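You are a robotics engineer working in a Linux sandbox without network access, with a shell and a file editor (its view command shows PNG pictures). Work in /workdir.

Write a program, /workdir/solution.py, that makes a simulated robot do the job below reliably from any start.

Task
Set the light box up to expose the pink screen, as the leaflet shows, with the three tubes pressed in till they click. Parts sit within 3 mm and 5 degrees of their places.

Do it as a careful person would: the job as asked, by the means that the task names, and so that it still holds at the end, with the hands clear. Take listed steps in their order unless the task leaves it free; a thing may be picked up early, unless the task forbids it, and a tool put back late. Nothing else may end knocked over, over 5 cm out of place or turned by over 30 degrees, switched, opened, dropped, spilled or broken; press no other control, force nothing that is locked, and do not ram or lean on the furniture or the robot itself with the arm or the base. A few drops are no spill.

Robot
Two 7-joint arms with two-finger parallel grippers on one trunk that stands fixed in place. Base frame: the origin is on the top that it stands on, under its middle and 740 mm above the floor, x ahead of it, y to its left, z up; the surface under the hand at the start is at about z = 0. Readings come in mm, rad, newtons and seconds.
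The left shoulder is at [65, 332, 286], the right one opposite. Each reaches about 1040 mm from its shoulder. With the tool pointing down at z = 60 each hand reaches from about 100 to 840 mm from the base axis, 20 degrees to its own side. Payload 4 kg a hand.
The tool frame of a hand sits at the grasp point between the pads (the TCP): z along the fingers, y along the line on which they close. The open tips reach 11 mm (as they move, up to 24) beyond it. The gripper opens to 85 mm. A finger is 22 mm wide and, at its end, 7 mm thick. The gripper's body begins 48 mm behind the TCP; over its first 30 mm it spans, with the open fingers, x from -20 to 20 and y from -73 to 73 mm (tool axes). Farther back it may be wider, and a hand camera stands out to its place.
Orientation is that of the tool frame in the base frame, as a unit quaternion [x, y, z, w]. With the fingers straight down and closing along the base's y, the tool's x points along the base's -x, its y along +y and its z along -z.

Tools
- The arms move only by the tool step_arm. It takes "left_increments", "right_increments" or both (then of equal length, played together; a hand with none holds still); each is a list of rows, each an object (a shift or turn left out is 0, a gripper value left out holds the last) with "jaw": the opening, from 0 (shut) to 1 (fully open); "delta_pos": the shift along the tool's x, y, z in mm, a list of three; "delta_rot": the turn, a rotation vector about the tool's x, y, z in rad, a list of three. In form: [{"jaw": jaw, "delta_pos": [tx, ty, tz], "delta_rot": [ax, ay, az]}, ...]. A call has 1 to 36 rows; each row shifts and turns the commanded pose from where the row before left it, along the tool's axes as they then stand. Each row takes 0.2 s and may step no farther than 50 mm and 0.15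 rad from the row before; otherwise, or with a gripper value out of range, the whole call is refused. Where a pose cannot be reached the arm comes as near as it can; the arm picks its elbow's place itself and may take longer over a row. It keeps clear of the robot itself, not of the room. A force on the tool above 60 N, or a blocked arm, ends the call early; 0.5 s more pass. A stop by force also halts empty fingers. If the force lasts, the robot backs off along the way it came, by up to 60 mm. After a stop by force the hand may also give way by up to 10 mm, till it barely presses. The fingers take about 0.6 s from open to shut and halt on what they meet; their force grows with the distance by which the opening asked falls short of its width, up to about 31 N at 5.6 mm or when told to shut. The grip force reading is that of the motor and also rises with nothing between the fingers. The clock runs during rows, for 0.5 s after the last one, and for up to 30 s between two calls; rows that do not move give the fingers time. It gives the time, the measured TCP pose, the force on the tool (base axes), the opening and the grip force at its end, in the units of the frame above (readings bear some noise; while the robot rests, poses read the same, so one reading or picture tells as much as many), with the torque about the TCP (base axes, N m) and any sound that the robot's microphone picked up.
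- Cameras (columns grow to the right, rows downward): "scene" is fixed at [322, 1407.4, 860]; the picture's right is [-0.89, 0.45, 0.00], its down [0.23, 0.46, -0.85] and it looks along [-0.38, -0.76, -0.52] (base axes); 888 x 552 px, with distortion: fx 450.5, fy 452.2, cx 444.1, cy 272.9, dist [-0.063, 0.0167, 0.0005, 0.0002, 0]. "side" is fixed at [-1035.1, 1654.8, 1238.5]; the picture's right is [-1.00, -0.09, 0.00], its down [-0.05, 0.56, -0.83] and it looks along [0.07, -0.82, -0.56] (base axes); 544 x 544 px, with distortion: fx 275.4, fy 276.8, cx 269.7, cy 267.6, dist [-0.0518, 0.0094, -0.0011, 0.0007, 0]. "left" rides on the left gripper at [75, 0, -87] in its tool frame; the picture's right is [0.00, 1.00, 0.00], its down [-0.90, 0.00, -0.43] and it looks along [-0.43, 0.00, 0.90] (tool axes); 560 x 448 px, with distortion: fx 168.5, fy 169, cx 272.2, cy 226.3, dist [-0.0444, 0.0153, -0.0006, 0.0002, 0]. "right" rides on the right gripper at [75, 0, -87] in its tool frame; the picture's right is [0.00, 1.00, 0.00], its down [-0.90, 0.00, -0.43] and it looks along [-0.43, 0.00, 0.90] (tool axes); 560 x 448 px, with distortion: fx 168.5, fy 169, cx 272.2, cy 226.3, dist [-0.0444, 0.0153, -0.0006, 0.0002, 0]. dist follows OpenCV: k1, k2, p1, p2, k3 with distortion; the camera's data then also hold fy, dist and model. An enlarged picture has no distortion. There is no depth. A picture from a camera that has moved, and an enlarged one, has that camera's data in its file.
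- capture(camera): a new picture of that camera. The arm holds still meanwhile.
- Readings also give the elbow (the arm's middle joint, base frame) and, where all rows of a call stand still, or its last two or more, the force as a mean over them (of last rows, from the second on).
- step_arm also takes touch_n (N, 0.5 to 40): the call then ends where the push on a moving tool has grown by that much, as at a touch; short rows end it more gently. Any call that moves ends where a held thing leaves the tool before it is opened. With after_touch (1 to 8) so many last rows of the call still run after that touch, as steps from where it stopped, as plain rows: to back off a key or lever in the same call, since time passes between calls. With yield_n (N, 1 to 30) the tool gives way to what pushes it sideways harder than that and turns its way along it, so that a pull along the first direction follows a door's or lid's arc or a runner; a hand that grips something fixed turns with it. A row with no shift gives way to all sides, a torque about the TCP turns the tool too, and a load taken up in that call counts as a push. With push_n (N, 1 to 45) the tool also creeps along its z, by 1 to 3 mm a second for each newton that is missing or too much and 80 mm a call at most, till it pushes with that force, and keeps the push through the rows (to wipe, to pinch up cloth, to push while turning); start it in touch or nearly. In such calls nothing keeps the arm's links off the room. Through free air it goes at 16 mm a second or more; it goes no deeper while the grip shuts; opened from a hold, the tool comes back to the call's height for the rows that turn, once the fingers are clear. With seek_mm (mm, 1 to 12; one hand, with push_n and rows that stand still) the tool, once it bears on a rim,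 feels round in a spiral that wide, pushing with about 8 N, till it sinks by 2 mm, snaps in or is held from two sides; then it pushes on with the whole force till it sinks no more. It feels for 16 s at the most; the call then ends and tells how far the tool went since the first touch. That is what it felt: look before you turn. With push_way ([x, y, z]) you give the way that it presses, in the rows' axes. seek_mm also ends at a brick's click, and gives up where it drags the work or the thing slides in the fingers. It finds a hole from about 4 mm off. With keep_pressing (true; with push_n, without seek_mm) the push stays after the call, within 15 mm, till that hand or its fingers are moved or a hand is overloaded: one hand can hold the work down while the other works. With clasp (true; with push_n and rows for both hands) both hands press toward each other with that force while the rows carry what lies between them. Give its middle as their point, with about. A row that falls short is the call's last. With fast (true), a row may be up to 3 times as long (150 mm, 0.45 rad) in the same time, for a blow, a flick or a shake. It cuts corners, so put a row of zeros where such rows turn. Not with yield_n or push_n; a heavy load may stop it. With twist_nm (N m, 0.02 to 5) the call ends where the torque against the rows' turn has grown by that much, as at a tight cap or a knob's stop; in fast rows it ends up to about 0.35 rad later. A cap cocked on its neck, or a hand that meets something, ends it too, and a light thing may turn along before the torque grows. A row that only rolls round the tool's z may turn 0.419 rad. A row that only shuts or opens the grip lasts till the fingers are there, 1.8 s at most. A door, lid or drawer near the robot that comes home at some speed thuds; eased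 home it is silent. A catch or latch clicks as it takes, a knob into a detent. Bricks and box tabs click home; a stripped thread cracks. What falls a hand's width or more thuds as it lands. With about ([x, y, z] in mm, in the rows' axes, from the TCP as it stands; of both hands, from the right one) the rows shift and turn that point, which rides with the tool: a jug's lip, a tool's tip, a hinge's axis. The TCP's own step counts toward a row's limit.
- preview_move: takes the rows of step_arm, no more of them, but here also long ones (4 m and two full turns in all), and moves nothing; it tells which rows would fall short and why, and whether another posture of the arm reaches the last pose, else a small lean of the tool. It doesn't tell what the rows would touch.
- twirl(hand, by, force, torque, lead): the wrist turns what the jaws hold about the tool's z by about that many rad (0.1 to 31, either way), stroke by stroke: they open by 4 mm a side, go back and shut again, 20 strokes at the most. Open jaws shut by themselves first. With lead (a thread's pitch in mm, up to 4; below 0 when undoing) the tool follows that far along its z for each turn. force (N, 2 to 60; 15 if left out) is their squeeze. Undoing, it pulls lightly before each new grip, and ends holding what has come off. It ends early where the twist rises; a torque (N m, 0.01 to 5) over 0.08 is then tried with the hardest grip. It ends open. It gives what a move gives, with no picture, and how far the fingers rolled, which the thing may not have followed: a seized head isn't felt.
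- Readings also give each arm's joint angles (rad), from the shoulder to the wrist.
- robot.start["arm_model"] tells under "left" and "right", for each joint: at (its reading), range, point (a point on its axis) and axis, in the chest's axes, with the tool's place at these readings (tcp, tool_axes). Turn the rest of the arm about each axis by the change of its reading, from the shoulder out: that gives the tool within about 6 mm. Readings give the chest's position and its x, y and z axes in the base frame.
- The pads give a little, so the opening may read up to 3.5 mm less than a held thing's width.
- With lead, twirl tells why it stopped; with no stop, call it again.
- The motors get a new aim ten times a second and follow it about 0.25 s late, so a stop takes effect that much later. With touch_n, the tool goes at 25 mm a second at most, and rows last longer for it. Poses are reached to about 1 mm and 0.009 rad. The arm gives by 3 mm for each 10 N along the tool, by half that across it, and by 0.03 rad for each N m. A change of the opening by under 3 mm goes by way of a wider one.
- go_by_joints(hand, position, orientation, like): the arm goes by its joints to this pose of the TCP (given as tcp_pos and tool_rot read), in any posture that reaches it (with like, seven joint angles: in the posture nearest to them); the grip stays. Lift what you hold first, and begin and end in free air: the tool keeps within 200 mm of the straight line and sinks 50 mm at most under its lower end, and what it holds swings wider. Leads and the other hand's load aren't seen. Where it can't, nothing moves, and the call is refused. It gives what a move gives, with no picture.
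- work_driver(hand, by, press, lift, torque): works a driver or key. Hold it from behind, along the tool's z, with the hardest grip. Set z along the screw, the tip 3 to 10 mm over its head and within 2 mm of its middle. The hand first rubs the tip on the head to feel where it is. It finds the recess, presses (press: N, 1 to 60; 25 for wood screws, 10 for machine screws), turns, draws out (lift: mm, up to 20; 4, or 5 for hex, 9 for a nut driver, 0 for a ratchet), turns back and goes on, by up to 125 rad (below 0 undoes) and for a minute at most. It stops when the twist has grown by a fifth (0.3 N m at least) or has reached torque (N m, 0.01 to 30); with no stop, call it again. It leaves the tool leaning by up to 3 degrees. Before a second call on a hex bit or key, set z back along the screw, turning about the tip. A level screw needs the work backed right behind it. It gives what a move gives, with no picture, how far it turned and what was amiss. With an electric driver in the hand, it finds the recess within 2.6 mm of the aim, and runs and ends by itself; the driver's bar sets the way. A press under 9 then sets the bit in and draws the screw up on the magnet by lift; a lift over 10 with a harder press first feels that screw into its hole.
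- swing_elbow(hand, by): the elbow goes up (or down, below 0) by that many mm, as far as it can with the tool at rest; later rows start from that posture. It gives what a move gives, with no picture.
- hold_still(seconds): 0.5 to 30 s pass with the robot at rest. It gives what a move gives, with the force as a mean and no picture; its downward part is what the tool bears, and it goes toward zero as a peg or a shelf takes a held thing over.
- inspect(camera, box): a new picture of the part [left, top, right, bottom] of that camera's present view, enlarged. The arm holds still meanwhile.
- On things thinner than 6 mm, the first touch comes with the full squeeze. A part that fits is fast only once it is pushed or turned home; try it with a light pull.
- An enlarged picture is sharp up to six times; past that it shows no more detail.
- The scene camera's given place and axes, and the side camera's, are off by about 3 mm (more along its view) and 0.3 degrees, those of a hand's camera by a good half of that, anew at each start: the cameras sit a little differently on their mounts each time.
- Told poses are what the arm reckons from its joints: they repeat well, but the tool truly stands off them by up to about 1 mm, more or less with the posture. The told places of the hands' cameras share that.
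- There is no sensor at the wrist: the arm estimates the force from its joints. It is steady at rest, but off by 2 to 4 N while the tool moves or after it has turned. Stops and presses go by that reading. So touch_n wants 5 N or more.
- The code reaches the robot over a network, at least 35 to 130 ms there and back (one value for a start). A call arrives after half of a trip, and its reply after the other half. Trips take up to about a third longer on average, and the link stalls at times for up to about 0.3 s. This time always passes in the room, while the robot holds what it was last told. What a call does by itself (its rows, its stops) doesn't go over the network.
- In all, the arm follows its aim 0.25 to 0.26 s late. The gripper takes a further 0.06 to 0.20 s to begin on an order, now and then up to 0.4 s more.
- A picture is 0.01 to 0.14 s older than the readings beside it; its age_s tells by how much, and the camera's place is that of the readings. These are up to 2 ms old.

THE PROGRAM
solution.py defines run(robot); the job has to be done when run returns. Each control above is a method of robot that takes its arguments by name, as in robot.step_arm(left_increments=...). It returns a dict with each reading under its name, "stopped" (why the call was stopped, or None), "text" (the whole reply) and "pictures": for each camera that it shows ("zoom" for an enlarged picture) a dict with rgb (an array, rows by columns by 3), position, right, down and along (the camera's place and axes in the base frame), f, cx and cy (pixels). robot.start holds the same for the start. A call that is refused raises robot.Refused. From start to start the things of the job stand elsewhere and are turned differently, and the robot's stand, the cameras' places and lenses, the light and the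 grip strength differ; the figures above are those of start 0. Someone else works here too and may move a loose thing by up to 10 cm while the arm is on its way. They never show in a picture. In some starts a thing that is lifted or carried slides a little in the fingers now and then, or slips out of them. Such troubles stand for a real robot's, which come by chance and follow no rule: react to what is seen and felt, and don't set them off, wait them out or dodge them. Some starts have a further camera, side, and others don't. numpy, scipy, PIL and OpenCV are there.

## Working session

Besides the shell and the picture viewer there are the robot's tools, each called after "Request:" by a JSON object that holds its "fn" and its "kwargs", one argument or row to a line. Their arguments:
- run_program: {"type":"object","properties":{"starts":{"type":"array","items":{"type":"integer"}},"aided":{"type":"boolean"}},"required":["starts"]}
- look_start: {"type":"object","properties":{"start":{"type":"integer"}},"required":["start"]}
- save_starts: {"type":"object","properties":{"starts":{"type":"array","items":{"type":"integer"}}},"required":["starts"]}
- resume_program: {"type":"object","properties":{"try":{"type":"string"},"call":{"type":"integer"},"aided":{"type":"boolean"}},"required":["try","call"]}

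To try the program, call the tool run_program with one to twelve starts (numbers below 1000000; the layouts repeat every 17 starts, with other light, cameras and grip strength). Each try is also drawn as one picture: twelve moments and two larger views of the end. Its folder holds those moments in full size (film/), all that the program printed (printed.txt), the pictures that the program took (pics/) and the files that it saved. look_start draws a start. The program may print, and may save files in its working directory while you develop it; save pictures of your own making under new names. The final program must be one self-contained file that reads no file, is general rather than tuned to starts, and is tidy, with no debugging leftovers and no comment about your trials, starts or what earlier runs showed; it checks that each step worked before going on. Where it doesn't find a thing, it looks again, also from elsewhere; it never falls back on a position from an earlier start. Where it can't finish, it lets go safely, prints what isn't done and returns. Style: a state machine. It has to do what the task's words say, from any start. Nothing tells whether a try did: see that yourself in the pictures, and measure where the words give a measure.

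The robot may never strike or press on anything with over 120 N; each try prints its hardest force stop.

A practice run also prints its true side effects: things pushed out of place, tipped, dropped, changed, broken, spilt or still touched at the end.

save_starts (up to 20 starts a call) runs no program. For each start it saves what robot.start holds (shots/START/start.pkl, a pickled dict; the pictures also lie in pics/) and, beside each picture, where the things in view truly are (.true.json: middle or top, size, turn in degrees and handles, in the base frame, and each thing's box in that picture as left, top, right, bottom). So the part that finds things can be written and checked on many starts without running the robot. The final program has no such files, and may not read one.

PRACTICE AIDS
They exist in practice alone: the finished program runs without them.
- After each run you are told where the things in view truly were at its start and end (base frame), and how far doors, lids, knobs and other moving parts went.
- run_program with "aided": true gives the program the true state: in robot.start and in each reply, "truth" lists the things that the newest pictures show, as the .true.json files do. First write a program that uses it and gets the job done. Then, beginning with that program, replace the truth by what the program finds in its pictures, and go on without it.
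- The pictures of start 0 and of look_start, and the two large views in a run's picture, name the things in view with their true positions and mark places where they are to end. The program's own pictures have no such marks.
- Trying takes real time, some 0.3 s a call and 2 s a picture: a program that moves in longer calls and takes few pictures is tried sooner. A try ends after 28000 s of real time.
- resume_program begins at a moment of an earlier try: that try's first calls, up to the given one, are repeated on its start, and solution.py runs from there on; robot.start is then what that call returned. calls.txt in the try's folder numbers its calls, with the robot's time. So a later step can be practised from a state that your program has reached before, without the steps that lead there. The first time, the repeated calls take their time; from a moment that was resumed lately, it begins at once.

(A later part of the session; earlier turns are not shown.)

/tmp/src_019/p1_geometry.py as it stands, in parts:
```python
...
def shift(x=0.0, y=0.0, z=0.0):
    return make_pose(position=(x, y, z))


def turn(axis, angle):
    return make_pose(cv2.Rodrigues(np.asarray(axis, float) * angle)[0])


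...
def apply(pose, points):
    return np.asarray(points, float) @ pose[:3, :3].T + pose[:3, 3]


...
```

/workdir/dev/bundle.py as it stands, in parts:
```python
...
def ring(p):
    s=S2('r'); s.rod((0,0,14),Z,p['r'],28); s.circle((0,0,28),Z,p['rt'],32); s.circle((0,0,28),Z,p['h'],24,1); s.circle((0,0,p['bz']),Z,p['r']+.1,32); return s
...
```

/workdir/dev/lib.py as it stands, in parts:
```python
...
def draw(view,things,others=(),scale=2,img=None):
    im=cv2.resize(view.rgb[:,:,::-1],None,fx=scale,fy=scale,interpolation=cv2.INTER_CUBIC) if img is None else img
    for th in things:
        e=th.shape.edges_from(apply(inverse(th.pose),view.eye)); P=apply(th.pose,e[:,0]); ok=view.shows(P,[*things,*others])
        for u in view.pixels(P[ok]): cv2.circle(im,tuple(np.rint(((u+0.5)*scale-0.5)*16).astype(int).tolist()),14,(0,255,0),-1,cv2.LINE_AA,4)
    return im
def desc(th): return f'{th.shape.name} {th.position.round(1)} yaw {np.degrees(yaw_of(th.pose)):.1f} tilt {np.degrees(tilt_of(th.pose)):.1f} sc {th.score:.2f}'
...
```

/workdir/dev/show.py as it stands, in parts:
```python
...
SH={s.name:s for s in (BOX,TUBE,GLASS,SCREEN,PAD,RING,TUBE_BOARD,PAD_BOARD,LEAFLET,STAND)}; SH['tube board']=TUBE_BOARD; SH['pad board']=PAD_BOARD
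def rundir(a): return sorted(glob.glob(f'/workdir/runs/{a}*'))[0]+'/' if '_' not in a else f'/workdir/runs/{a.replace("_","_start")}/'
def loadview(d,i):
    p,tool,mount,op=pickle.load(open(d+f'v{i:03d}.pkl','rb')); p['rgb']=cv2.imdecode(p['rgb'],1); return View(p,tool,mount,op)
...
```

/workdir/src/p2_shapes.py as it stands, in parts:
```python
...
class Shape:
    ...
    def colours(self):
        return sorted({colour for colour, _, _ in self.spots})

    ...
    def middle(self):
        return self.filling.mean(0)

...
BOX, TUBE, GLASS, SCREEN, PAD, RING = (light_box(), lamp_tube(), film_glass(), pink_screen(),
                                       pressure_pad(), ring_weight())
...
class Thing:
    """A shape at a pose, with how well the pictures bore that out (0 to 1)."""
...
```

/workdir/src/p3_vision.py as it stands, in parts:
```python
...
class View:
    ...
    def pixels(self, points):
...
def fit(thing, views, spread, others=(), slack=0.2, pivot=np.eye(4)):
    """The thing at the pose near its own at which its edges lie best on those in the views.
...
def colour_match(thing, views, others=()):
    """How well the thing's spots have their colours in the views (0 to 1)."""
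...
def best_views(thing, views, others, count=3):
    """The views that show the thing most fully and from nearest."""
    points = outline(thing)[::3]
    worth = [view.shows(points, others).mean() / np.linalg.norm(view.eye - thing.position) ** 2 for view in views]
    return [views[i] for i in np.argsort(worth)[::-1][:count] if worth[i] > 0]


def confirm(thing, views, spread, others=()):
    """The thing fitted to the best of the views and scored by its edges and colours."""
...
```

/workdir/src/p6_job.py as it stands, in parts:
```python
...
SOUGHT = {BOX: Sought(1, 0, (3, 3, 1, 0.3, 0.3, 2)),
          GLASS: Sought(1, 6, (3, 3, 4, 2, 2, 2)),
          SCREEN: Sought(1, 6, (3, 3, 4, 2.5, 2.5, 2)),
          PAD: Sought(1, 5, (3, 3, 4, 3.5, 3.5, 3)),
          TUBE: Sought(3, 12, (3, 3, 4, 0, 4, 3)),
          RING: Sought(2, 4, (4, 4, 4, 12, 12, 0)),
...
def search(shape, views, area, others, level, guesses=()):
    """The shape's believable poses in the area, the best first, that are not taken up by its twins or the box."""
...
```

Request:
{"fn": "run_program", "kwargs": {
  "starts": [9,2],
  "aided": true
}}

```text
start 9: the program ran to its end; ended at 250 s after 168 calls; force stops 0; side effects: none; picture: runs/021_start9/film.png
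truly, at the start (base frame, mm): framed film glass middle [460.0, 535.0, 17.0], turned -164.0 degrees; coated screen middle [443.0, -100.0, 21.0], turned -89.0 degrees; pressure pad middle [238.0, -67.0, 43.0], turned 11.0 degrees; ring weight middle [89.0, -84.0, 14.0], turned 174.0 degrees; ring weight middle [297.0, -216.0, 23.0], turned 60.0 degrees; lamp tube middle [249.0, 414.0, 17.0], turned -90.0 degrees; lamp tube middle [190.0, 203.0, 8.0], turned 163.0 degrees; lamp tube middle [142.0, 483.0, 8.0], turned 38.0 degrees; light box middle [361.0, 165.0, 33.0], turned -90.0 degrees; pad board middle [368.0, -101.0, 5.0], turned -89.0 degrees; tube board middle [362.0, 455.0, 12.0], turned -90.0 degrees; light box leaflet middle [648.0, 170.0, 133.0], turned -90.0 degrees; yellow towel middle [618.0, -211.0, 26.0], its own corners [[628.0, -223.0, 3.0], [631.0, -322.0, 28.0], [616.0, -295.0, 52.0], [680.0, -98.0, 10.0]], 21% lying open; blue t-shirt middle [380.0, 782.0, 36.0], its own corners (two of the hem, then the upper outer ends) [[301.0, 782.0, 2.0], [373.0, 793.0, 2.0], [428.0, 690.0, 1.0], [326.0, 865.0, 1.0]], the middle of its top edge [463.0, 769.0, 5.0], 19% lying open
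truly, at the end (base frame, mm): framed film glass middle [458.0, 539.0, 16.0], turned -160.0 degrees; coated screen middle [443.0, -100.0, 21.0], turned -89.0 degrees; pressure pad middle [238.0, -67.0, 43.0], turned 11.0 degrees; ring weight middle [89.0, -84.0, 14.0], turned 174.0 degrees; ring weight middle [297.0, -216.0, 23.0], turned 60.0 degrees; lamp tube middle [221.0, 393.0, 17.0], turned -86.0 degrees; lamp tube middle [190.0, 203.0, 8.0], turned 163.0 degrees; lamp tube middle [73.0, 535.0, 8.0], turned 43.0 degrees; tube board middle [332.0, 443.0, 12.0], turned -85.0 degrees; white tray middle [98.0, -530.0, 18.0], turned -90.0 degrees; light box leaflet middle [648.0, 170.0, 133.0], turned -90.0 degrees; blue t-shirt middle [380.0, 782.0, 36.0], its own corners (two of the hem, then the upper outer ends) [[301.0, 782.0, 2.0], [373.0, 793.0, 2.0], [428.0, 690.0, 1.0], [326.0, 865.0, 1.0]], the middle of its top edge [463.0, 769.0, 5.0], 19% lying open; light box middle [361.0, 165.0, 33.0], turned -90.0 degrees; folded green shorts middle [367.0, -520.0, 24.0], turned -89.0 degrees; folded green shorts middle [359.0, -523.0, 8.0], turned -91.0 degrees
corner None left 0.7 w 36.9 F 21.8 w36.9 rot[ 0.9 -1.8  0.6] sc0.81 T3 | w36.9 rot[ 0.8 -2.1  1. ] sc0.80 T4
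short None left 0.8 w 24.0 F 21.5 w24.3 rot[ 0.4 -5.3  0.2] sc0.78 T6 | w24.3 rot[-0.7 -8.2 -0.1] sc0.76 T9
long+ None left 0.3 w 12.0 F 21.5 w12.0 rot[ 2.3 -0.2 -0. ] sc0.76 T4 | w12.3 rot[ 4.4 -0.2 -0. ] sc0.73 T6
corner 4 left 0.6 w 36.9 F 8.0 w37.5 rot[ 3.1 -6.6 -0.4] sc0.71 T9 | w37.2 rot[ 3.9 -5.6  0.4] sc0.70 T8
corner 3 left 0.6 w 36.9 F 6.2 w37.5 rot[ 2.3 -7.2  1. ] sc0.77 T9 | w37.2 rot[ 3.2 -6.1  1.5] sc0.78 T8
short 4 left 0.6 w 24.0 F 8.4 w24.9 rot[-0.6 -5.8 -0.1] sc0.49 T10
long None left 1.1 w 12.0 F 22.0 w12.9 rot[10.4 -0.3  0.1] sc0.74 T11

start 2: the program ran to its end; ended at 280 s after 177 calls; force stops 0; side effects: none; picture: runs/021_start2/film.png
truly, at the start (base frame, mm): framed film glass middle [433.0, 153.0, 17.0], turned -91.0 degrees; coated screen middle [437.0, -420.0, 21.0], turned -90.0 degrees; pressure pad middle [154.0, -166.0, 34.0], turned 71.0 degrees; ring weight middle [248.0, -359.0, 23.0], turned 96.0 degrees; ring weight middle [199.0, -446.0, 21.0], turned -25.0 degrees; lamp tube middle [135.0, 157.0, 8.0], turned 142.0 degrees; lamp tube middle [179.0, -13.0, 8.0], turned -36.0 degrees; lamp tube middle [317.0, 155.0, 23.0], turned -91.0 degrees; light box leaflet middle [652.0, -129.0, 133.0], turned -90.0 degrees; pad board middle [362.0, -420.0, 5.0], turned -90.0 degrees; yellow towel middle [618.0, -511.0, 26.0], its own corners [[628.0, -523.0, 3.0], [631.0, -621.0, 28.0], [616.0, -594.0, 52.0], [680.0, -398.0, 10.0]], 21% lying open; light box middle [361.0, -135.0, 33.0], turned -90.0 degrees; tube board middle [368.0, 154.0, 12.0], turned -91.0 degrees; folded green shorts middle [367.0, -820.0, 24.0], turned -89.0 degrees; folded green shorts middle [359.0, -823.0, 8.0], turned -91.0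 degrees; green shorts middle [622.0, -791.0, 33.0], its own corners (two of the hem, then the upper outer ends) [[571.0, -778.0, 1.0], [581.0, -898.0, 1.0], [691.0, -920.0, 4.0], [713.0, -773.0, 4.0]], the middle of its top edge [641.0, -869.0, 2.0], 17% lying open
truly, at the end (base frame, mm): framed film glass middle [435.0, 154.0, 17.0], turned -92.0 degrees; coated screen middle [437.0, -420.0, 21.0], turned -90.0 degrees; pressure pad middle [154.0, -166.0, 34.0], turned 71.0 degrees; ring weight middle [248.0, -359.0, 23.0], turned 96.0 degrees; ring weight middle [199.0, -446.0, 21.0], turned -25.0 degrees; lamp tube middle [84.0, 115.0, 8.0], turned 138.0 degrees; lamp tube middle [179.0, -13.0, 8.0], turned -36.0 degrees; lamp tube middle [283.0, 154.0, 23.0], turned -94.0 degrees; tube board middle [334.0, 151.0, 12.0], turned -94.0 degrees; light box leaflet middle [652.0, -129.0, 133.0], turned -90.0 degrees; light box middle [361.0, -135.0, 33.0], turned -90.0 degrees; blue t-shirt middle [380.0, 482.0, 36.0], its own corners (two of the hem, then the upper outer ends) [[301.0, 483.0, 2.0], [373.0, 493.0, 2.0], [428.0, 390.0, 1.0], [325.0, 565.0, 1.0]], the middle of its top edge [463.0, 469.0, 5.0], 19% lying open; white tray middle [98.0, -830.0, 18.0], turned -90.0 degrees
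corner None left 0.3 w 36.7 F 33.8 w36.7 rot[-0.6  0.9 -0.5] sc0.75 T0 | w36.7 rot[-0.7  1.  -0.6] sc0.76 T0
short None left 0.4 w 24.1 F 33.7 w24.1 rot[-0.4  0.1  0.2] sc0.81 T0 | w24.1 rot[-0.4  0.3  0.3] sc0.80 T0
long+ None left 0.7 w 11.9 F 33.5 w11.9 rot[ 0.9 -0.3 -0.2] sc0.77 T1 | w11.9 rot[0.9 0.1 0. ] sc0.78 T1
corner 4 left 0.4 w 36.7 F 16.5 w37.1 rot[ 0.7  3.  -0.4] sc0.71 T3 | w37.1 rot[ 0.8  3.2 -0.6] sc0.70 T3
corner 3 left 0.2 w 36.7 F 10.1 w37.4 rot[ 2.3  6.3 -0.6] sc0.68 T7 | w37.4 rot[ 2.5  6.3 -0.9] sc0.69 T7
short 4 left 0.9 w 24.1 F 16.4 w24.5 rot[-2.1  6.   0.1] sc0.63 T7 | w24.5 rot[-0.1  6.1  0.2] sc0.72 T6
long None left 0.5 w 11.9 F 34.2 w11.9 rot[ 1.1 -0.5  0.3] sc0.77 T1 | w11.9 rot[ 1.1 -0.1  0.3] sc0.77 T1
```

```bash
cd /workdir; sed -n '340,450p' runs/020_start12/log.txt | grep -v " go_b " | grep -v -E "search#.*(light box|leaflet|board|tube|glass|screen|pad) v" | cut -c1-260; cat src/p3b_fallen.py; cat dev/show.py
```

```text
   search#108 ring v78-79:  [ 484.9 -145.8    0.5] yaw 0.0 tilt 0.1 sc 0.81
   search#109 ring v77-79:  [ 484.8 -145.6    0.2] yaw 0.0 tilt 0.1 sc 0.82
== grip ring cpu 42
  450.2 r step 1 [485.0, -146.0, 60.6] F[-3.0, 2.2, -0.4] w58.5 q3=0.0 q7=-0.9 e614 
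  452.9 r step 11 T6 [485.0, -145.6, 28.3] F[1.7, -1.5, -0.9] w58.5 q3=0.0 q7=-0.9 e597 
  454.7 r step 2J [484.8, -145.7, 28.6] F[-1.1, -0.6, -1.9] w38.9 q3=0.0 q7=-0.9 e597 
  456.3 r step 5 [484.1, -146.2, 58.5] F[1.0, -0.4, -4.8] w38.9 q3=0.0 q7=-0.9 e613 
== carry ring cpu 42
   fit#110 held v[80] ring [ 484.7 -146.1   30.3] yaw -0.0 tilt 0.4 sc 0.08 d [ 0.4 -0.1 -0.1] [-0.3 -0.4 -0. ]
   fit#111 held v[80] ring [ 484.5 -145.9   24.7] yaw 0.0 tilt 0.9 sc 0.81 d [ 0.1 -0.  -5.7] [0.4 0.7 0. ]
  460.7 r step 19 [468.1, -45.2, 142.4] F[-1.6, 0.1, -1.0] w0.0 q3=-0.3 q7=-0.2 e629 stopped in row 14 (right hand): the held thing left the tool; the commanded pose is now the measured one
!! TROUBLE stopped in row 14 (right hand): the held thing left the tool; the commanded pose is now the measured one
== recover ring cpu 42
  463.1 r step 4 [468.8, -47.6, 166.3] F[0.2, -0.6, -2.9] w0.0 q3=-0.3 q7=-0.2 e637 
  464.1 r step 2 [468.4, -47.7, 212.4] F[2.6, -0.9, -1.4] w0.0 q3=-0.3 q7=-0.2 e649 
== survey ring cpu 42
  465.0 r step 2 [468.5, -49.9, 249.3] F[0.8, -1.2, -2.9] w0.0 q3=-0.3 q7=-0.2 e656 
  466.8 r step 2J [469.2, -49.8, 249.5] F[0.8, 0.1, -2.5] w85.1 q3=-0.3 q7=-0.2 e656 
   search#114 ring v81-88:  [ 212.2 -262.1    8.5] yaw -0.0 tilt 0.3 sc 0.80
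   search#115 ring v81-88:  [ 212.2 -262.4    8.6] yaw 112.6 tilt 0.7 sc 0.81 |  [316.1 -68.4  73.8] yaw 2.9 tilt 98.3 sc 0.26
   BELIEF [([212.0, -262.0, 23.0], 113, 1, 0.81), ([302.0, -68.0, 72.0], 3, 98, 0.26)]
== choose ring cpu 57
   plan ring [316.1 -68.4  73.8] yaw 2.9 tilt 98.3 sc 0.26 right cost 0.4 at [-0.   0.   4.2] lean 0 open 58 staging [361.2   1.7  85.6]
== push ring cpu 63
!! TROUBLE no way to get at the ring
== recover ring cpu 63
  542.7 l step 4 [200.0, 190.4, 314.4] F[-2.4, -0.5, 1.3] w85.1 q3=-0.0 q7=-0.8 e692 
  543.6 l step 2 [199.7, 190.3, 360.0] F[-2.0, -1.3, 1.0] w85.1 q3=-0.0 q7=-0.8 e690 
== survey ring cpu 63
   search#120 ring v89-96:  [ 211.5 -262.5    8.5] yaw 0.0 tilt 0.2 sc 0.75
   search#121 ring v89-96:  [ 211.5 -262.5    8.5] yaw 0.0 tilt 0.2 sc 0.75
!! TROUBLE not found: ring
   BELIEF [([211.0, -262.0, 22.0], 0, 0, 0.75), ([302.0, -68.0, 72.0], 3, 98, 0.0)]
== recover ring cpu 79
  608.8 r step 4 [330.0, -70.1, 314.1] F[1.1, -1.7, -1.0] w85.1 q3=-0.0 q7=-0.8 e701 
  609.8 r step 2 [329.6, -70.6, 360.0] F[0.7, -0.2, -1.4] w85.1 q3=-0.0 q7=-0.8 e702 
== survey ring cpu 79
   search#126 ring v97-104:  [ 212.2 -262.5    9. ] yaw 0.0 tilt 0.2 sc 0.77
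   search#127 ring v97-104:  [ 212.2 -262.6    9.1] yaw -70.7 tilt 0.1 sc 0.77
!! TROUBLE not found: ring
   BELIEF [([212.0, -263.0, 23.0], -71, 0, 0.77), ([302.0, -68.0, 72.0], 3, 98, 0.0)]
== recover ring cpu 94
  674.4 l step 4 [259.6, 130.4, 314.2] F[-1.5, -0.9, 0.7] w85.1 q3=-0.1 q7=-0.8 e706 
  675.3 l step 2 [259.7, 130.3, 360.0] F[-2.3, -0.5, 2.1] w85.1 q3=-0.1 q7=-0.8 e705 
== survey ring cpu 94
   search#132 ring v105-112:  [ 212.1 -262.     7.8] yaw -70.7 tilt 0.4 sc 0.79
   search#133 ring v105-112:  [ 212.3 -262.4    8. ] yaw 27.9 tilt 0.6 sc 0.80 |  [314.7   6.9  80.8] yaw 70.1 tilt 93.7 sc 0.42
   BELIEF [([212.0, -262.0, 22.0], 28, 1, 0.8), ([301.0, 7.0, 80.0], 70, 94, 0.42)]
== choose ring cpu 109
   plan ring [286.7   6.8  79. ] yaw 70.1 tilt 86.3 sc 0.42 right cost 15.8 at [-7.7  2.1 21.6] lean 60 open 58  [360.7 -74.   86. ]
== approach ring cpu 112
  746.8 r step 2J [200.5, -189.7, 290.1] F[1.6, -0.4, -2.5] w58.5 q3=-0.0 q7=-0.8 e694 
  757.4 r step 2 [371.2, 74.1, 212.6] F[6.1, -3.2, -0.6] w58.5 q3=-0.1 q7=2.3 e564 
   search#136 ring v113-113: 
!! TROUBLE the ring is not in sight
== recover ring cpu 113
  761.0 r step 4 [382.3, 75.2, 233.3] F[6.0, -3.4, -0.9] w58.5 q3=-0.1 q7=2.3 e559 
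  762.0 r step 2 [403.3, 79.4, 274.6] F[6.1, -4.8, -2.5] w58.5 q3=-0.1 q7=2.3 e542 


# ---------------------------------------------------------------- searching for a part that lies askew

def cells_of(points):
    """The cells of the table under the points."""
    return tuple(((points[..., axis] - low) / CELL).astype(np.int32).clip(0, int((high - low) / CELL) - 1)
                 for axis, (low, high) in enumerate(TABLE_AREA))


def relief(things):
    """The height of these things over the table, by cells."""
    heights = np.zeros([int((high - low) / CELL) for low, high in TABLE_AREA], np.float32)
    for thing in things:
        points = apply(thing.pose, thing.shape.filling)
        np.maximum.at(heights, cells_of(points), points[:, 2])
    return cv2.morphologyEx(heights, cv2.MORPH_CLOSE, np.ones((3, 3)))


def placed(points, poses):
    """The points at each of many poses."""
    poses = poses.astype(np.float32)
    return points.astype(np.float32) @ poses[:, :3, :3].transpose(0, 2, 1) + poses[:, None, :3, 3]


def nudged(poses, shifts, turns):
    """Many poses, each shifted and turned on its spot."""
    poses = poses.copy()
    poses[:, :3, :3] = Rotation.from_rotvec(turns).as_matrix() @ poses[:, :3, :3]
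    poses[:, :3, 3] += shifts
    return poses


def settled(shape, poses, heights):
    """The poses of the shape's middle after it has sunk onto that relief and tipped to rest."""
    points = shape.supports - shape.middle
    size = np.linalg.norm(points, axis=1).max()
    for tip in np.r_[np.full(5, 0.2), 0.15 * 0.8 ** np.arange(11), 0]:
        world = placed(points, poses)
        gaps = world[..., 2] - heights[cells_of(world)]
        least = gaps.min(1, keepdims=True)
        bearing = np.exp(np.maximum((least - gaps) / np.float32(0.3 + 0.15 * tip * size), -30))
        levers = (bearing[:, None] @ world)[:, 0] / bearing.sum(1, keepdims=True) - poses[:, :3, 3]
        poses = nudged(poses, -least * Z, tip * unit(np.cross(levers, Z)))
    return poses


def feature_map(view, colours):
    """The view's features without distortion, and as a last layer where it shows anything."""
    slopes = (np.mgrid[:len(view.hidden), :len(view.hidden)].T - view.MASK_MIDDLE) / view.MASK_SCALE
    points = apply(view.pose, 100 * np.dstack([slopes, np.ones(slopes.shape[:2])]))
    shown = view.shows(points)[..., None]
    return np.dstack([features(view, points, colours) * shown, shown]).astype(np.float32)


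def likeness(shape, poses, views, maps):
    """How much the views' feature maps look like the shape with its middle at each of the poses."""
    def some(points, count):
        return points[np.linspace(0, len(points) - 1, min(count, len(points))).astype(int)]

    def cells(points, local):
        seen = placed(points - shape.middle, local)
        return View.MASK_MIDDLE + View.MASK_SCALE * seen[..., :2] / np.maximum(seen[..., 2:], 1)

    edges = some(shape.edges_from(1000 * Z), 80)
    sums, shown = np.zeros((2, 1 + len(shape.spots), len(poses)))
    for view, layers in zip(views, maps):
        local = inverse(view.pose) @ poses
        at = cells(edges[:, 0], local)
        u, v = np.moveaxis(unit(cells(edges[:, 0] + edges[:, 1], local) - at), -1, 0)
        values = sample(layers, at)
        sums[0] += ((u * u - v * v) * values[..., 0] - 2 * u * v * values[..., 1]).mean(1)
        shown[0] += values[..., -1].mean(1)
        for row, (colour, points, wanted) in enumerate(shape.spots, 1):
            values = sample(layers, cells(some(points, 12), local)).mean(1)
            share = values[:, 2 + shape.colours.index(colour)]
            sums[row] += share if wanted else values[:, -1] - share
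            shown[row] += values[:, -1]
    shares = sums / (shown + 0.5)
    return shares[0] + 0.5 * np.exp(np.log(0.05 + shares[1:].clip(0)).mean(0))


def fallen_poses(shape, views, place, others, count=10):
    """The best few poses of a part that may have fallen onto or against the other things near a place."""
    random = np.random.default_rng()
    views = sorted(views, key=lambda view: np.linalg.norm(view.eye - place) / (0.1 + view.shows(place[None])[0]))[:4]
    heights, sharp = relief(others), [feature_map(view, shape.colours) for view in views]
    seeds, maps = [], [cv2.GaussianBlur(layers, (0, 0), 2.0) for layers in sharp]
    for batch, scatter in enumerate(np.geomspace(50, 220, 50)):
        poses = nudged(np.tile(shift(*place), (2000, 1, 1)), random.normal(0, scatter, (2000, 3)) * (1, 1, 0),
                       random.normal(0, 1.5 * (shape in (PAD, RING) and batch % 2), (2000, 3)))
        poses = settled(shape, nudged(poses, 0, random.uniform(0, 2 * np.pi, (2000, 1)) * Z), heights)
        seeds += list(poses[likeness(shape, poses, views, maps).argsort()[-6:]])
    poses = np.array(seeds)
    for blur, step in ((2.0, 5), (2.0, 4), (1.5, 3), (1.5, 2.5), (1.0, 2), (1.0, 1.5), (0.7, 1), (0.7, 0.7)):
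        maps = [cv2.GaussianBlur(layers, (0, 0), blur) for layers in sharp]
        changes = random.normal(0, step, (len(poses), 40, 6)) * (np.arange(40) > 0)[:, None]
        tried = nudged(poses.repeat(40, 0), changes.reshape(-1, 6)[:, :3],
                       changes.reshape(-1, 6)[:, 3:] / shape.bounds[0, 1])
        scores = likeness(shape, tried, views, maps).reshape(-1, 40)
        poses = tried.reshape(-1, 40, 4, 4)[np.arange(len(poses)), scores.argmax(1)]
    best = []
    for pose in poses[np.argsort(-scores.max(1))]:
        if all(np.any(np.greater(gap_between(pose, other), (6, 0.3))) for other in best) and len(best) < count:
            best.append(pose)
    return [pose @ shift(*-shape.middle) for pose in best]
"""show.py RUNDIR fitidx... -> /tmp/show.png  (guess red, result green)"""
import sys; sys.path.insert(0,'/workdir/dev')
from lib import *
SH={s.name:s for s in (BOX,TUBE,GLASS,SCREEN,PAD,RING,TUBE_BOARD,PAD_BOARD,LEAFLET,STAND)}; SH['tube board']=TUBE_BOARD; SH['pad board']=PAD_BOARD
def rundir(a): return sorted(glob.glob(f'/workdir/runs/{a}*'))[0]+'/' if '_' not in a else f'/workdir/runs/{a.replace("_","_start")}/'
def loadview(d,i):
    p,tool,mount,op=pickle.load(open(d+f'v{i:03d}.pkl','rb')); p['rgb']=cv2.imdecode(p['rgb'],1); return View(p,tool,mount,op)
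def loadfit(d,k):
    n,g,r,vs,sp,ot=pickle.load(open(d+'fits.pkl','rb'))[k]
    return Thing(SH[n],g),Thing(SH[n],r),[loadview(d,i) for i in vs],sp,[Thing(SH[a],b) for a,b in ot]
if __name__=='__main__':
    d=rundir(sys.argv[1]); ims=[]
    for k in sys.argv[2:]:
        if k[0]=='v':
            v=loadview(d,int(k[1:])); im=v.rgb[:,:,::-1]; s=700/im.shape[1]; im=cv2.resize(im,None,fx=s,fy=s); cv2.putText(im,k,(5,20),0,0.7,(0,255,255),2); ims.append(im); continue
        only=None
        if ':' in k: k,only=k.split(':'); only=[int(x) for x in only.split(',')]
        g,r,vs,sp,ot=loadfit(d,int(k))
        for j,v in enumerate(vs):
            if only is not None and j not in only and j-len(vs) not in only: continue
            px=v.pixels(apply(r.pose,r.shape.skin)); H,W=v.rgb.shape[:2]
            lo=(px.min(0)-25).clip(0,(W-40,H-40)); hi=np.minimum(np.maximum(px.max(0)+25,lo+40),(W,H))
            s=min(700/(hi[0]-lo[0]),560/(hi[1]-lo[1]),5)
            im=draw(v,[r],ot,scale=s)[int(lo[1]*s):int(hi[1]*s),int(lo[0]*s):int(hi[0]*s)].copy()
            cv2.putText(im,f'{k}:{j}',(5,20),0,0.7,(0,255,255),2); ims.append(im)
    cols=2 if len(ims)>1 else 1
    h=max(i.shape[0] for i in ims); w=max(i.shape[1] for i in ims)
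    out=np.zeros((h*((len(ims)+cols-1)//cols),w*cols,3),np.uint8)
    for n,i in enumerate(ims): out[n//cols*h:n//cols*h+i.shape[0],n%cols*w:n%cols*w+i.shape[1]]=i
    cv2.imwrite('/tmp/show.png',out); print(out.shape)
```

```bash
cd /workdir; python dev/show.py 020_12 v80 v81 v84 v97; grep -n "plan ring" runs/020_start12/log.txt | head -2
```

```text
(1120, 1400, 3)
331:   plan ring [ 484.8 -146.2    0.5] yaw -0.0 tilt 0.6 sc 0.74 right cost 0.4 at [-0.   0.   4.2] lean 0 open 58  [361.2   1.7  85.6]
375:   plan ring [316.1 -68.4  73.8] yaw 2.9 tilt 98.3 sc 0.26 right cost 0.4 at [-0.   0.   4.2] lean 0 open 58 staging [361.2   1.7  85.6]
```

View /tmp/show.png

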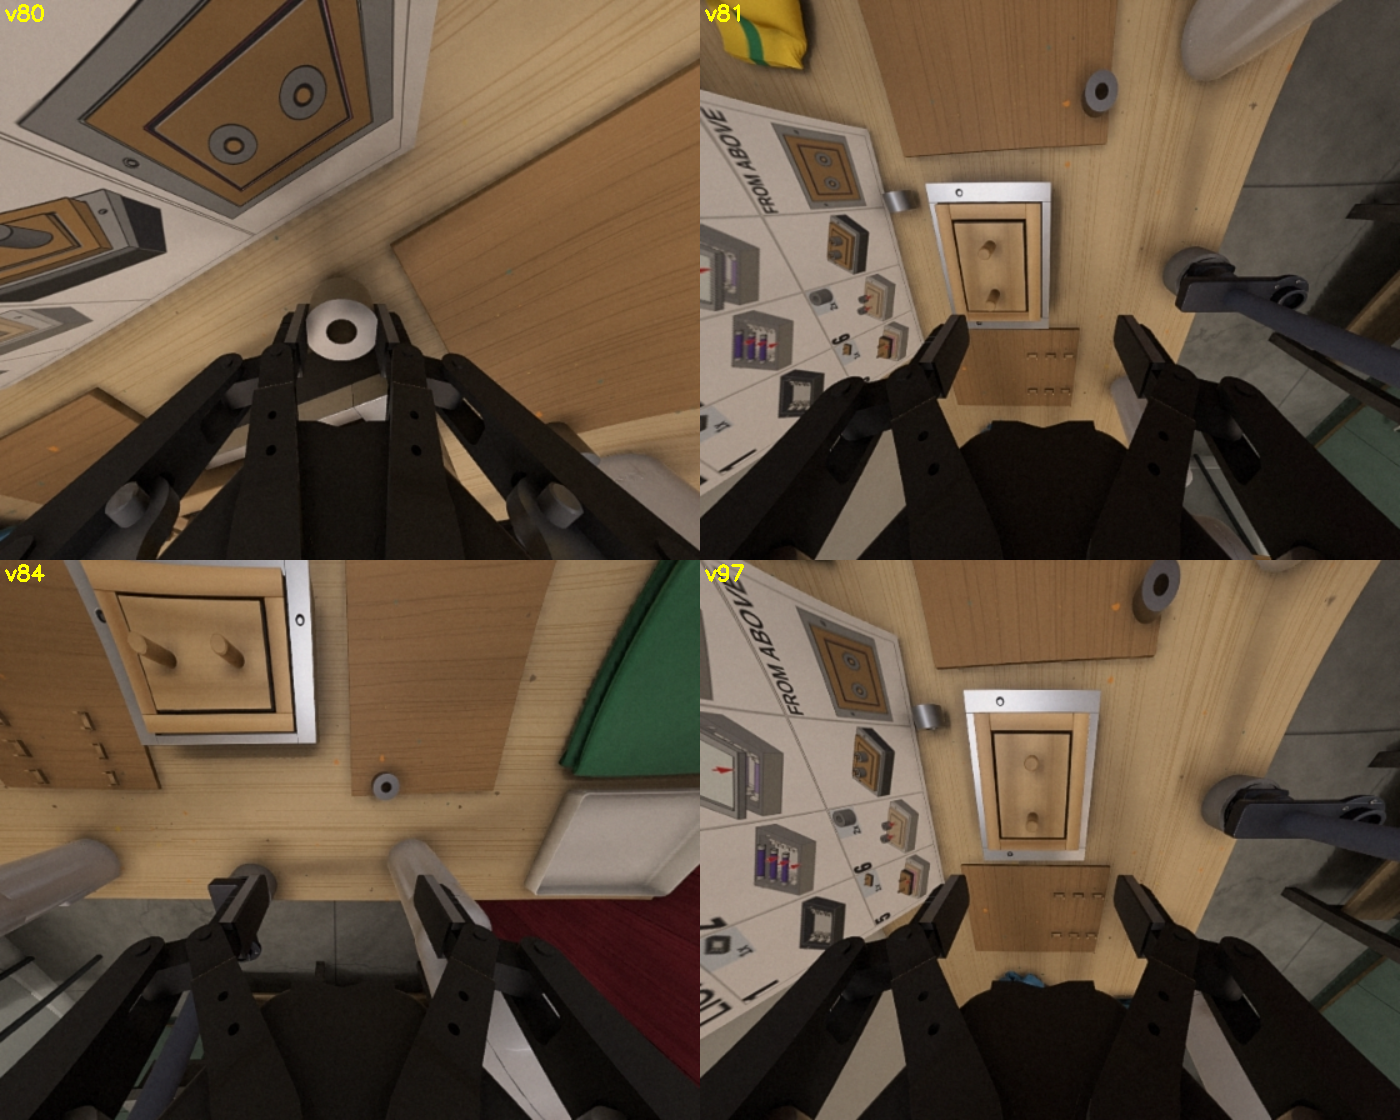

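```bash
cd /workdir; sed -n '170,179p;205,236p' runs/020_start10/log.txt | grep -v -E "search#.*(light box|leaflet|board|glass|screen|pad|ring) v" | cut -c1-200; echo; sed -n '831,842p' runs/020_start10/log.txt | cut -c1-200; echo; grep -h -A6 -E "== grip (pad|screen|ring)" runs/020_start{2,8,11}/log.txt | grep -E "== grip|2J|step 5 " | cut -c1-110 | paste - - - | sed -E 's/q3=[^\t]*//g; s/\[[^]]*\] F/F/g' 
```

```text
  333.4 l step 2J [360.4, 133.7, 120.4] F[-0.2, 1.3, 0.2] w85.2 q3=-0.9 q7=0.2 e622 
   fit#55 check v[41, 42] light box [360.8 165.8  -0.8] yaw -90.1 tilt 0.0 sc 0.75 d [ 0.1  0.1 -0.1] [-0.1  0.  -0.1]
   fit#56 check v[41, 42] tube [361.  166.1  27.7] yaw 89.9 tilt 1.1 sc 0.68 d [-0.  -0.2 -0.4] [ 0.  -0.8  0. ]
   misfit [0.4 1.6 1.1]
== choose tube cpu 75
   plan tube [375.3 308.8   7.3] yaw -2.2 tilt 0.0 sc 0.49 left cost 2.9 at [-11.4  -0.6  -2.9] lean 17 open 31 staging [360.7 165.9  29.3]
== push tube cpu 82
  357.2 l step 6 [360.6, 108.1, 249.7] F[-0.6, -1.0, 1.1] w85.2 q3=-1.0 q7=0.4 e657 
  361.7 l go_b 0 [79.8, 544.7, 339.6] F[4.0, -0.8, 1.2] w85.2 q3=0.1 q7=1.5 e695 
!! TROUBLE go_by_joints was refused: it found no way there; nothing moved
== push tube cpu 117
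  457.7 l go_b 0 [320.8, 310.1, 250.2] F[0.5, -0.2, 2.0] w85.2 q3=0.2 q7=1.5 e706 
  458.9 l step 3 [321.0, 309.7, 197.3] F[-0.4, 0.9, 0.7] w85.2 q3=0.2 q7=1.5 e706 
   search#66 tube v51-51:  [375.5 307.7   8.5] yaw 178.8 tilt 0.9 sc 0.66
  462.5 l step 6 [376.3, 308.6, 121.7] F[-1.6, -0.3, 1.6] w85.2 q3=0.1 q7=1.6 e685 
   search#67 tube v52-53:  [375.7 307.9   7.8] yaw -1.1 tilt 0.4 sc 0.66
   search#68 tube v51-53:  [375.7 307.9   7.7] yaw 178.9 tilt -0.3 sc 0.66
  466.7 l step 2J [376.2, 308.4, 122.1] F[-1.4, 0.0, 1.1] w0.0 q3=0.1 q7=1.6 e686 
  468.6 l step 6 [465.6, 305.7, 102.9] F[0.6, -0.4, 2.3] w0.0 q3=0.1 q7=1.6 e653 
  469.6 l step 2 [464.7, 305.8, 65.0] F[0.5, 0.0, 2.2] w0.0 q3=0.1 q7=1.6 e637 
  472.4 l step 11 T6 [464.6, 305.5, 33.1] F[0.5, 0.6, 2.2] w0.0 q3=0.1 q7=1.6 e619 
  480.2 l step 36 T8 [357.1, 307.8, 33.7] F[1.4, 0.4, 0.2] w0.0 q3=0.1 q7=1.6 e647 
  481.6 l step 4 T8 [344.5, 308.7, 33.7] F[0.5, -0.7, 1.9] w0.0 q3=0.1 q7=1.6 e649 
  482.6 l step 1 [346.5, 308.4, 33.6] F[-2.5, 0.7, 3.2] w0.0 q3=0.0 q7=1.6 e649 
  484.2 l step 4 [347.7, 308.7, 57.0] F[-1.3, 0.0, -1.5] w0.0 q3=0.1 q7=1.7 e664 
  485.2 l step 2 [347.7, 308.6, 103.9] F[-1.3, -1.6, -0.3] w0.0 q3=0.1 q7=1.6 e686 
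== choose tube cpu 129
   plan tube [255.  310.6   7.7] yaw -1.1 tilt 0.3 sc 0.58 right cost 10.2 at [-64.    0.   -5.2] lean 0 open 31 staging [200.  226.1   8. ]
== approach tube cpu 134
  492.2 l step 6 [346.2, 309.6, 250.3] F[-1.3, -0.4, -0.6] w0.0 q3=0.1 q7=1.5 e707 
  497.1 l go_b 0 [79.7, 544.7, 339.6] F[-0.6, -1.0, 0.4] w0.0 q3=0.1 q7=1.5 e696 
  498.7 r step 2J [80.3, -545.0, 340.0] F[0.3, -3.3, -0.1] w31.3 q3=0.1 q7=1.5 e695 
  509.5 r go_b 0 [188.0, 256.5, 249.5] F[-0.4, -4.6, -0.2] w31.3 q3=0.0 q7=-1.4 e593 
  511.1 r step 5 [189.4, 257.2, 145.9] F[-0.4, -3.7, 0.0] w31.3 q3=0.0 q7=-1.4 e571 
   search#69 tube v54-54:  [267.9 310.5   8. ] yaw -1.0 tilt 0.6 sc 0.68
== choose tube cpu 135
   plan tube [267.9 310.5   8. ] yaw -1.0 tilt 0.6 sc 0.58 right cost 16.4 at [-63.9   0.1  -0.4] lean 17 open 22.0 staging [170.  256.1   8. ]
== approach tube cpu 141
  520.3 r step 2J [188.9, 257.3, 146.6] F[-1.5, -3.9, 0.7] w22.3 q3=0.0 q7=-1.4 e572 
  522.2 r step 5 [174.2, 228.4, 133.7] F[0.2, -3.9, -0.4] w22.3 q3=0.1 q7=-1.6 e624 
   search#70 tube v55-55: 
!! TROUBLE the tube is not in sight

== recover film glass cpu 406
  1828.9 l step 4 [528.3, 386.6, 146.2] F[0.1, -1.3, -2.0] w0.0 q3=-0.0 q7=1.9 e635 
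  1830.1 l step 2 [529.0, 395.8, 191.1] F[-0.1, -1.1, -1.1] w0.0 q3=-0.0 q7=1.9 e646 
== survey film glass cpu 406
  1831.3 l step 3 [529.2, 408.6, 249.9] F[0.6, -0.7, 0.5] w0.0 q3=-0.0 q7=1.9 e657 
  1833.1 l step 2J [529.3, 408.6, 249.6] F[0.4, -1.1, 0.9] w85.2 q3=-0.0 q7=1.9 e656 
  1846.3 l go_b 0 [349.6, 20.2, 290.2] F[0.8, -0.5, 1.2] w85.2 q3=0.0 q7=-2.4 e688 
  1849.7 l go_b 0 [349.9, 220.4, 290.3] F[1.2, -1.0, -0.3] w85.2 q3=0.0 q7=-1.9 e706 
  1853.6 l go_b 0 [349.9, 420.2, 289.8] F[0.4, -0.8, -0.7] w85.2 q3=0.4 q7=-1.3 e707 
  1857.6 l go_b 0 [259.7, 129.6, 289.7] F[3.3, 0.4, 0.7] w85.2 q3=-0.2 q7=-0.8 e706 
  1866.1 l go_b 0 [80.1, 545.0, 339.8] F[1.5, 0.2, 0.7] w85.2 q3=0.1 q7=1.5 e695 
!! TROUBLE go_by_joints was refused: it found no way there; nothing moved

== grip screen cpu 34	  324.2 r step 2J F[-0.1, -1.6, 0.5] w20.2 	  325.8 r step 5 F[0.8, -0.7, -3.3] w20.2 
== grip pad cpu 38	  380.9 l step 2J F[-0.5, 0.4, 1.1] w15.8 	  382.5 l step 5 F[-0.3, -0.5, -0.7] w15.8 
== grip ring cpu 41	  422.0 l step 2J F[0.0, 0.6, 3.5] w41.0 	  424.3 l step 5 F[1.1, 2.3, -0.7] w41.0 
== grip ring cpu 43	  472.8 r step 2J F[-0.4, 0.3, 1.9] w41.8 	  474.4 r step 5 F[-0.5, -0.1, -5.4] w41.8 
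== grip screen cpu 37	  322.9 l step 2J F[-0.7, -0.3, 0.6] w19.9 	  324.4 l step 5 F[-0.8, -0.3, -2.7] w19.9 
== grip pad cpu 41	  371.1 l step 2J F[-1.3, 0.7, 0.9] w16.1 	  372.7 l step 5 F[-1.3, 1.4, -0.1] w16.1 
== grip ring cpu 44	  425.4 r step 2J F[0.5, 1.1, -0.5] w40.8 	  426.9 r step 5 F[0.7, 0.3, -3.9] w40.8 
== grip ring cpu 46	  483.0 l step 2J F[-0.6, 0.0, 0.7] w41.2 	  484.5 l step 5 F[-0.1, 0.3, -2.5] w41.2 
== grip screen cpu 37	  342.3 r step 2J F[0.7, 0.0, -0.1] w19.9 	  343.9 r step 5 F[1.1, 0.8, -2.7] w19.9 
== grip pad cpu 42	  391.0 r step 2J F[-0.3, -0.6, -0.9] w16.1 	  392.5 r step 5 F[-1.2, 0.4, -3.3] w16.1 
== grip ring cpu 45	  445.7 l step 2J F[-1.3, 0.8, -1.5] w41.3 	  447.2 l step 5 F[-0.6, 0.0, -5.1] w41.3 
== grip ring cpu 49	  497.6 r step 2J F[-0.6, -1.0, 0.0] w42.0 	  499.2 r step 5 F[-1.1, -0.6, -3.8] w42.0 
```

```bash
cd /workdir; python - <<'E'
import glob,re
for d in sorted(glob.glob('runs/01[679]_start*')+glob.glob('runs/020*')):
    L=open(d+'/log.txt').read().splitlines(); out=[]
    for i,l in enumerate(L):
        if l.startswith('== grip'):
            name=l.split()[2]; seg=[]
            for m in L[i+1:]:
                if m.startswith(('== grip','== release','== recover','== choose')): break
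                seg.append(m)
            w=[re.search(r' w([\d.]+)',m).group(1) for m in seg if ' step ' in m and re.search(r' w([\d.]+)',m)][2:]
            fits=[m for m in seg if ' held ' in m]
            dz=[(float(re.search(r'sc ([\d.]+)',m).group(1)),re.search(r' d \[([^\]]*)\]',m).group(1).split()) for m in fits]
            big=[b for a,b in dz[1::2] if a>0.45 and max(abs(float(x)) for x in b)>2.5 and name!='film']
            lost=any('left the tool' in m for m in seg)
            if name=='ring' or lost and name!='film' or big: out.append(f"{name} w{w[:1]} {'slide'+str(big) if big else ''} {'LOST' if lost else ''}")
    print(d[5:],'; '.join(out).replace("'",""))
E
```

```text
016_start0 ring w[42.0]  ; ring w[38.8]  ; ring w[41.6]  
017_start1 
017_start2 
017_start3 ring w[38.8]  ; ring w[58.5]  Traceback (most recent call last):
  File "<stdin>", line 12, in <module>
AttributeError: 'NoneType' object has no attribute 'group'
```

```bash
cd /workdir; cat > dev/slips.py <<'E'
import glob,re,sys
for d in sorted(x for a in sys.argv[1:] for x in glob.glob(f'runs/{a}_start*')):
    L=open(d+'/log.txt').read().splitlines(); out=[]
    for i,l in enumerate(L):
        if l.startswith('== grip'):
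            name=l.split()[2]; seg=[]
            for m in L[i+1:]:
                if m.startswith(('== grip','== release','== recover','== choose')): break
                seg.append(m)
            w=[re.search(r' w([\d.]+)',m).group(1) for m in seg if ' step 2J' in m]
            fits=[m for m in seg if ' held ' in m and ' d [' in m]
            dz=[(float(re.search(r'sc ([\d.]+)',m).group(1)),re.search(r' d \[([^\]]*)\]',m).group(1).split()) for m in fits]
            big=[b for a,b in dz[1::2] if a>0.45 and max(abs(float(x)) for x in b)>2.5 and name!='film']
            lost=[re.search(r'step (\d+).*row (\d+)',m).groups() for m in seg if 'left the tool' in m]
            if name=='ring' or lost and name!='film' or big: out.append(f"{name} w{w[:1]} {'slide'+str(big) if big else ''} {'LOST'+str(lost) if lost else ''}")
    print(d[5:],'; '.join(out).replace("'",""))
E
python dev/slips.py 016 017 018 019 020
```

```text
016_start0 ring w[42.0]  ; ring w[38.8]  ; ring w[41.6]  
017_start1 
017_start2 
017_start3 ring w[38.8]  ; ring w[38.8]  Traceback (most recent call last):
  File "/workdir/dev/slips.py", line 14, in <module>
    lost=[re.search(r'step (\d+).*row (\d+)',m).groups() for m in seg if 'left the tool' in m]
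          ^^^^^^^^^^^^^^^^^^^^^^^^^^^^^^^^^^^^^^^^^^^^
AttributeError: 'NoneType' object has no attribute 'groups'
```

```bash
cd /workdir; sed -i "s/for m in seg if 'left the tool' in m\]/for m in seg if 'left the tool' in m and ' step ' in m]/" dev/slips.py; python dev/slips.py 017 018 019 020
```

```text
017_start1 
017_start2 
017_start3 ring w[38.8]  ; ring w[38.8]  
017_start4 tube w[14.0]  LOST[(21, 6)]; screen w[20.0]  LOST[(22, 9)]; ring w[42.1]  ; ring w[42.1]  
017_start5 ring w[42.1]  ; ring w[42.1]  
017_start6 Traceback (most recent call last):
  File "/workdir/dev/slips.py", line 3, in <module>
    L=open(d+'/log.txt').read().splitlines(); out=[]
      ~~~~^^^^^^^^^^^^^^
FileNotFoundError: [Errno 2] No such file or directory: 'runs/018_start6/log.txt'
```

```bash
cd /workdir; python dev/slips.py 019 020; python dev/show.py 020_12 v79 v80 >/dev/null; python - <<'E'
import sys; sys.path.insert(0,'/workdir/dev')
from show import *
d=rundir('020_12'); a=loadview(d,80).rgb[200:330,200:350,::-1]
d=rundir('020_11'); L=open(d+'log.txt').read(); import re
k=re.findall(r'== carry ring.*\n.*held v\[(\d+)\]',L); b=loadview(d,int(k[1])).rgb[200:330,200:350,::-1]
d=rundir('017_3'); L=open(d+'log.txt').read()
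k=re.findall(r'== carry ring.*\n.*v\[(\d+)',L); c=loadview(d,int(k[0])).rgb[200:330,200:350,::-1]
cv2.imwrite('/tmp/show.png',cv2.resize(np.hstack([a,b,c]),None,fx=3.2,fy=3.2,interpolation=cv2.INTER_CUBIC))
E
```

```text
019_start1 tube w[15.2] slide[[-0.8, -0.2, -3.]] ; tube w[15.2] slide[[-6.4, 0.1, -2.5], [4.5, -0.3, 0.3], [0.6, -0.8, 4.7]] ; ring w[41.6]  ; ring w[40.8]  
019_start10 tube w[15.2] slide[[0.2, -0., -4.7], [0.2, 0.1, 4.7], [0.6, -0., -4.2], [0.1, 0., 4.3]] ; tube w[15.2] slide[[-2.1, 0.3, -4.1], [0.6, 0.8, -3.9]] 
019_start13 ring w[39.8]  LOST[(5, 5)]; ring w[41.7]  ; ring w[40.6]  
019_start2 screen w[20.2]  LOST[(34, 30)]
019_start6 tube w[15.2] slide[[-2.9, -0.1, -4.8]] ; tube w[15.2] slide[[3.5, 0., -0.]] ; screen w[19.9]  LOST[(5, 5)]; pad w[16.0] slide[[2.4, 1.5, -2.7]] ; ring w[38.8] slide[[-0., -0., -5.5]] ; ring w[41.6]  
019_start7 tube w[15.5] slide[[-0.9, -0.1, -7.5]] ; ring w[40.0]  ; ring w[41.5]  
020_start10 tube w[15.2]  LOST[(36, 9)]; tube w[15.2] slide[[2.1, -1.2, -2.9]] ; tube w[15.2] slide[[2.8, 0.6, -3.1]] 
020_start11 tube w[15.1] slide[[2.6, -0.1, -1.1]] ; ring w[41.3]  ; ring w[42.0]  
020_start12 tube w[15.1] slide[[-2.7, -0.3, 6.2]] ; tube w[15.1] slide[[-0.1, 0.2, -3.3], [1.9, 0., 3.3]] ; screen w[19.9] slide[[-0.1, -0.9, -9.5]] ; ring w[38.9] slide[[0.1, -0., -5.7]] LOST[(19, 14)]
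020_start2 pad w[15.8] slide[[1., -0.6, 8.1]] ; ring w[41.0]  ; ring w[41.8]  
020_start8 tube w[15.1] slide[[0.7, 0., -3.5]] ; ring w[40.8]  ; ring w[41.2]  
020_start9 tube w[15.3] slide[[1.2, -0.1, -4.1]] ; tube w[15.3] slide[[-2.8, 0.2, -2.2]] 
```

View /tmp/show.png

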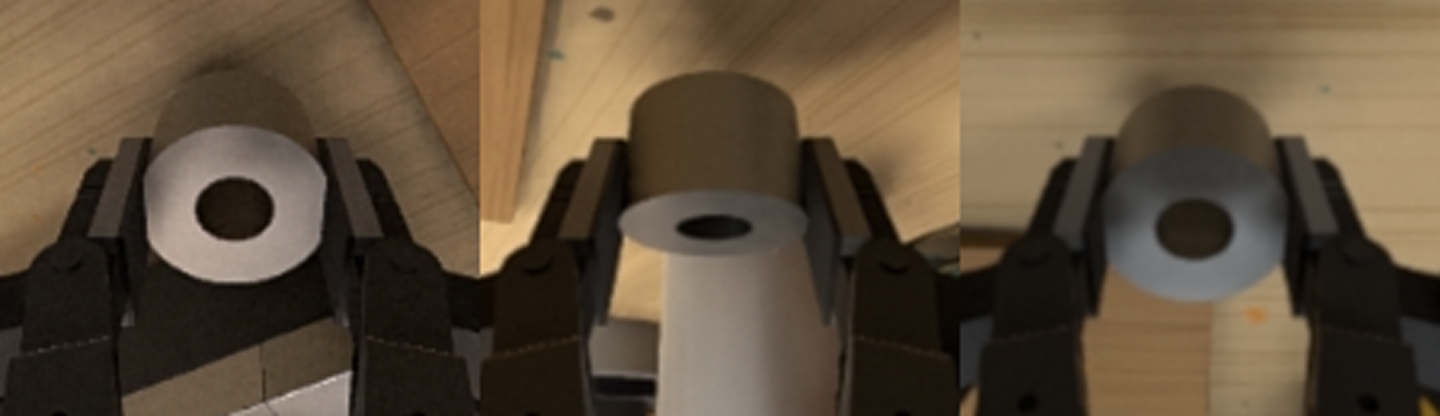

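```bash
cd /workdir; cat /tmp/f1.py; cat > /tmp/r1.py <<'E'
import sys; sys.path.insert(0,'/workdir/dev')
from show import *
d=rundir('020_12')
W,_=pickle.load(open(d+'world02.pkl','rb')); things=[Thing(SH[n],p,s) for n,p,s,_ in W]; others=[t for t in things if t.shape is not RING]
true=shift(516,-130,21)@turn(Z,np.radians(0))@turn(Y,np.pi/2)@shift(z=-14)
ims=[]
for v0 in (81,89,97):
    views=[loadview(d,i) for i in range(v0,v0+8)]
    k=confirm(Thing(RING,true),views,SOUGHT[RING].spread,others); bv=best_views(k,views,others)
    print(desc(k),'edge',fit(k,bv,(1,1,1,1,1,0),others,slack=0.6).score,'col',colour_match(k,bv,others))
    row=[]
    for v in bv:
        c=v.pixels(apply(k.pose,RING.middle[None]))[0].astype(int); s=5
        sl=(slice(max(c[1]-22,0)*s,(max(c[1]-22,0)+44)*s),slice(max(c[0]-22,0)*s,(max(c[0]-22,0)+44)*s))
        g=cv2.resize((v.colours['grey']*255).astype(np.uint8),None,fx=s,fy=s)[sl]
        row+=[draw(v,[k],others,scale=s)[sl],np.dstack([g]*3)]
    ims.append(np.hstack([cv2.resize(r,(220,220)) for r in row]))
cv2.imwrite('/tmp/show.png',np.vstack(ims))
E
python /tmp/r1.py
```

```text
import sys; sys.path.insert(0,'/workdir/dev')
from show import *
np.set_printoptions(suppress=True,precision=2)
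d=rundir('019_2'); F=pickle.load(open(d+'fits.pkl','rb'))
print([(i,f[0],f[3][0],f[3][-1]) for i,f in enumerate(F) if i>120][:12])
k=[i for i,f in enumerate(F) if f[0]=='film glass' and i>122 and len(f[3])==8][0]
g,r,views,sp,ot=loadfit(d,k)
g2,r2,_,_,ot2=loadfit(d,124)
others=[t for t in ot2 if t.shape not in (STAND,SCREEN)]
print([desc(t) for t in others])
t0=time.time(); P=fallen_poses(SCREEN,views,np.array([330,-200,90.]),200,others); print(time.time()-t0)
R=[confirm(Thing(SCREEN,p),views,SOUGHT[SCREEN].spread,others) for p in P]
for p,r in zip(P,R): print(desc(Thing(SCREEN,p)),'->',desc(r))
r=max(R,key=lambda r:r.score); vs=best_views(r,views,others,2)
cv2.imwrite('/tmp/show.png',np.hstack([draw(v,[r],others,scale=1.3) for v in vs]))
ring [ 506.5 -126.2   10. ] yaw 4.4 tilt 81.4 sc 0.18 edge 0.39891640284184604 col 0.46406138951919795
ring [ 507.3 -127.9   20.6] yaw 3.9 tilt 74.3 sc 0.16 edge 0.37602445610900964 col 0.4201529622077942
ring [ 499.4 -126.3   25.4] yaw -166.5 tilt 90.1 sc 0.16 edge 0.33894340184586413 col 0.46406138951919795
```

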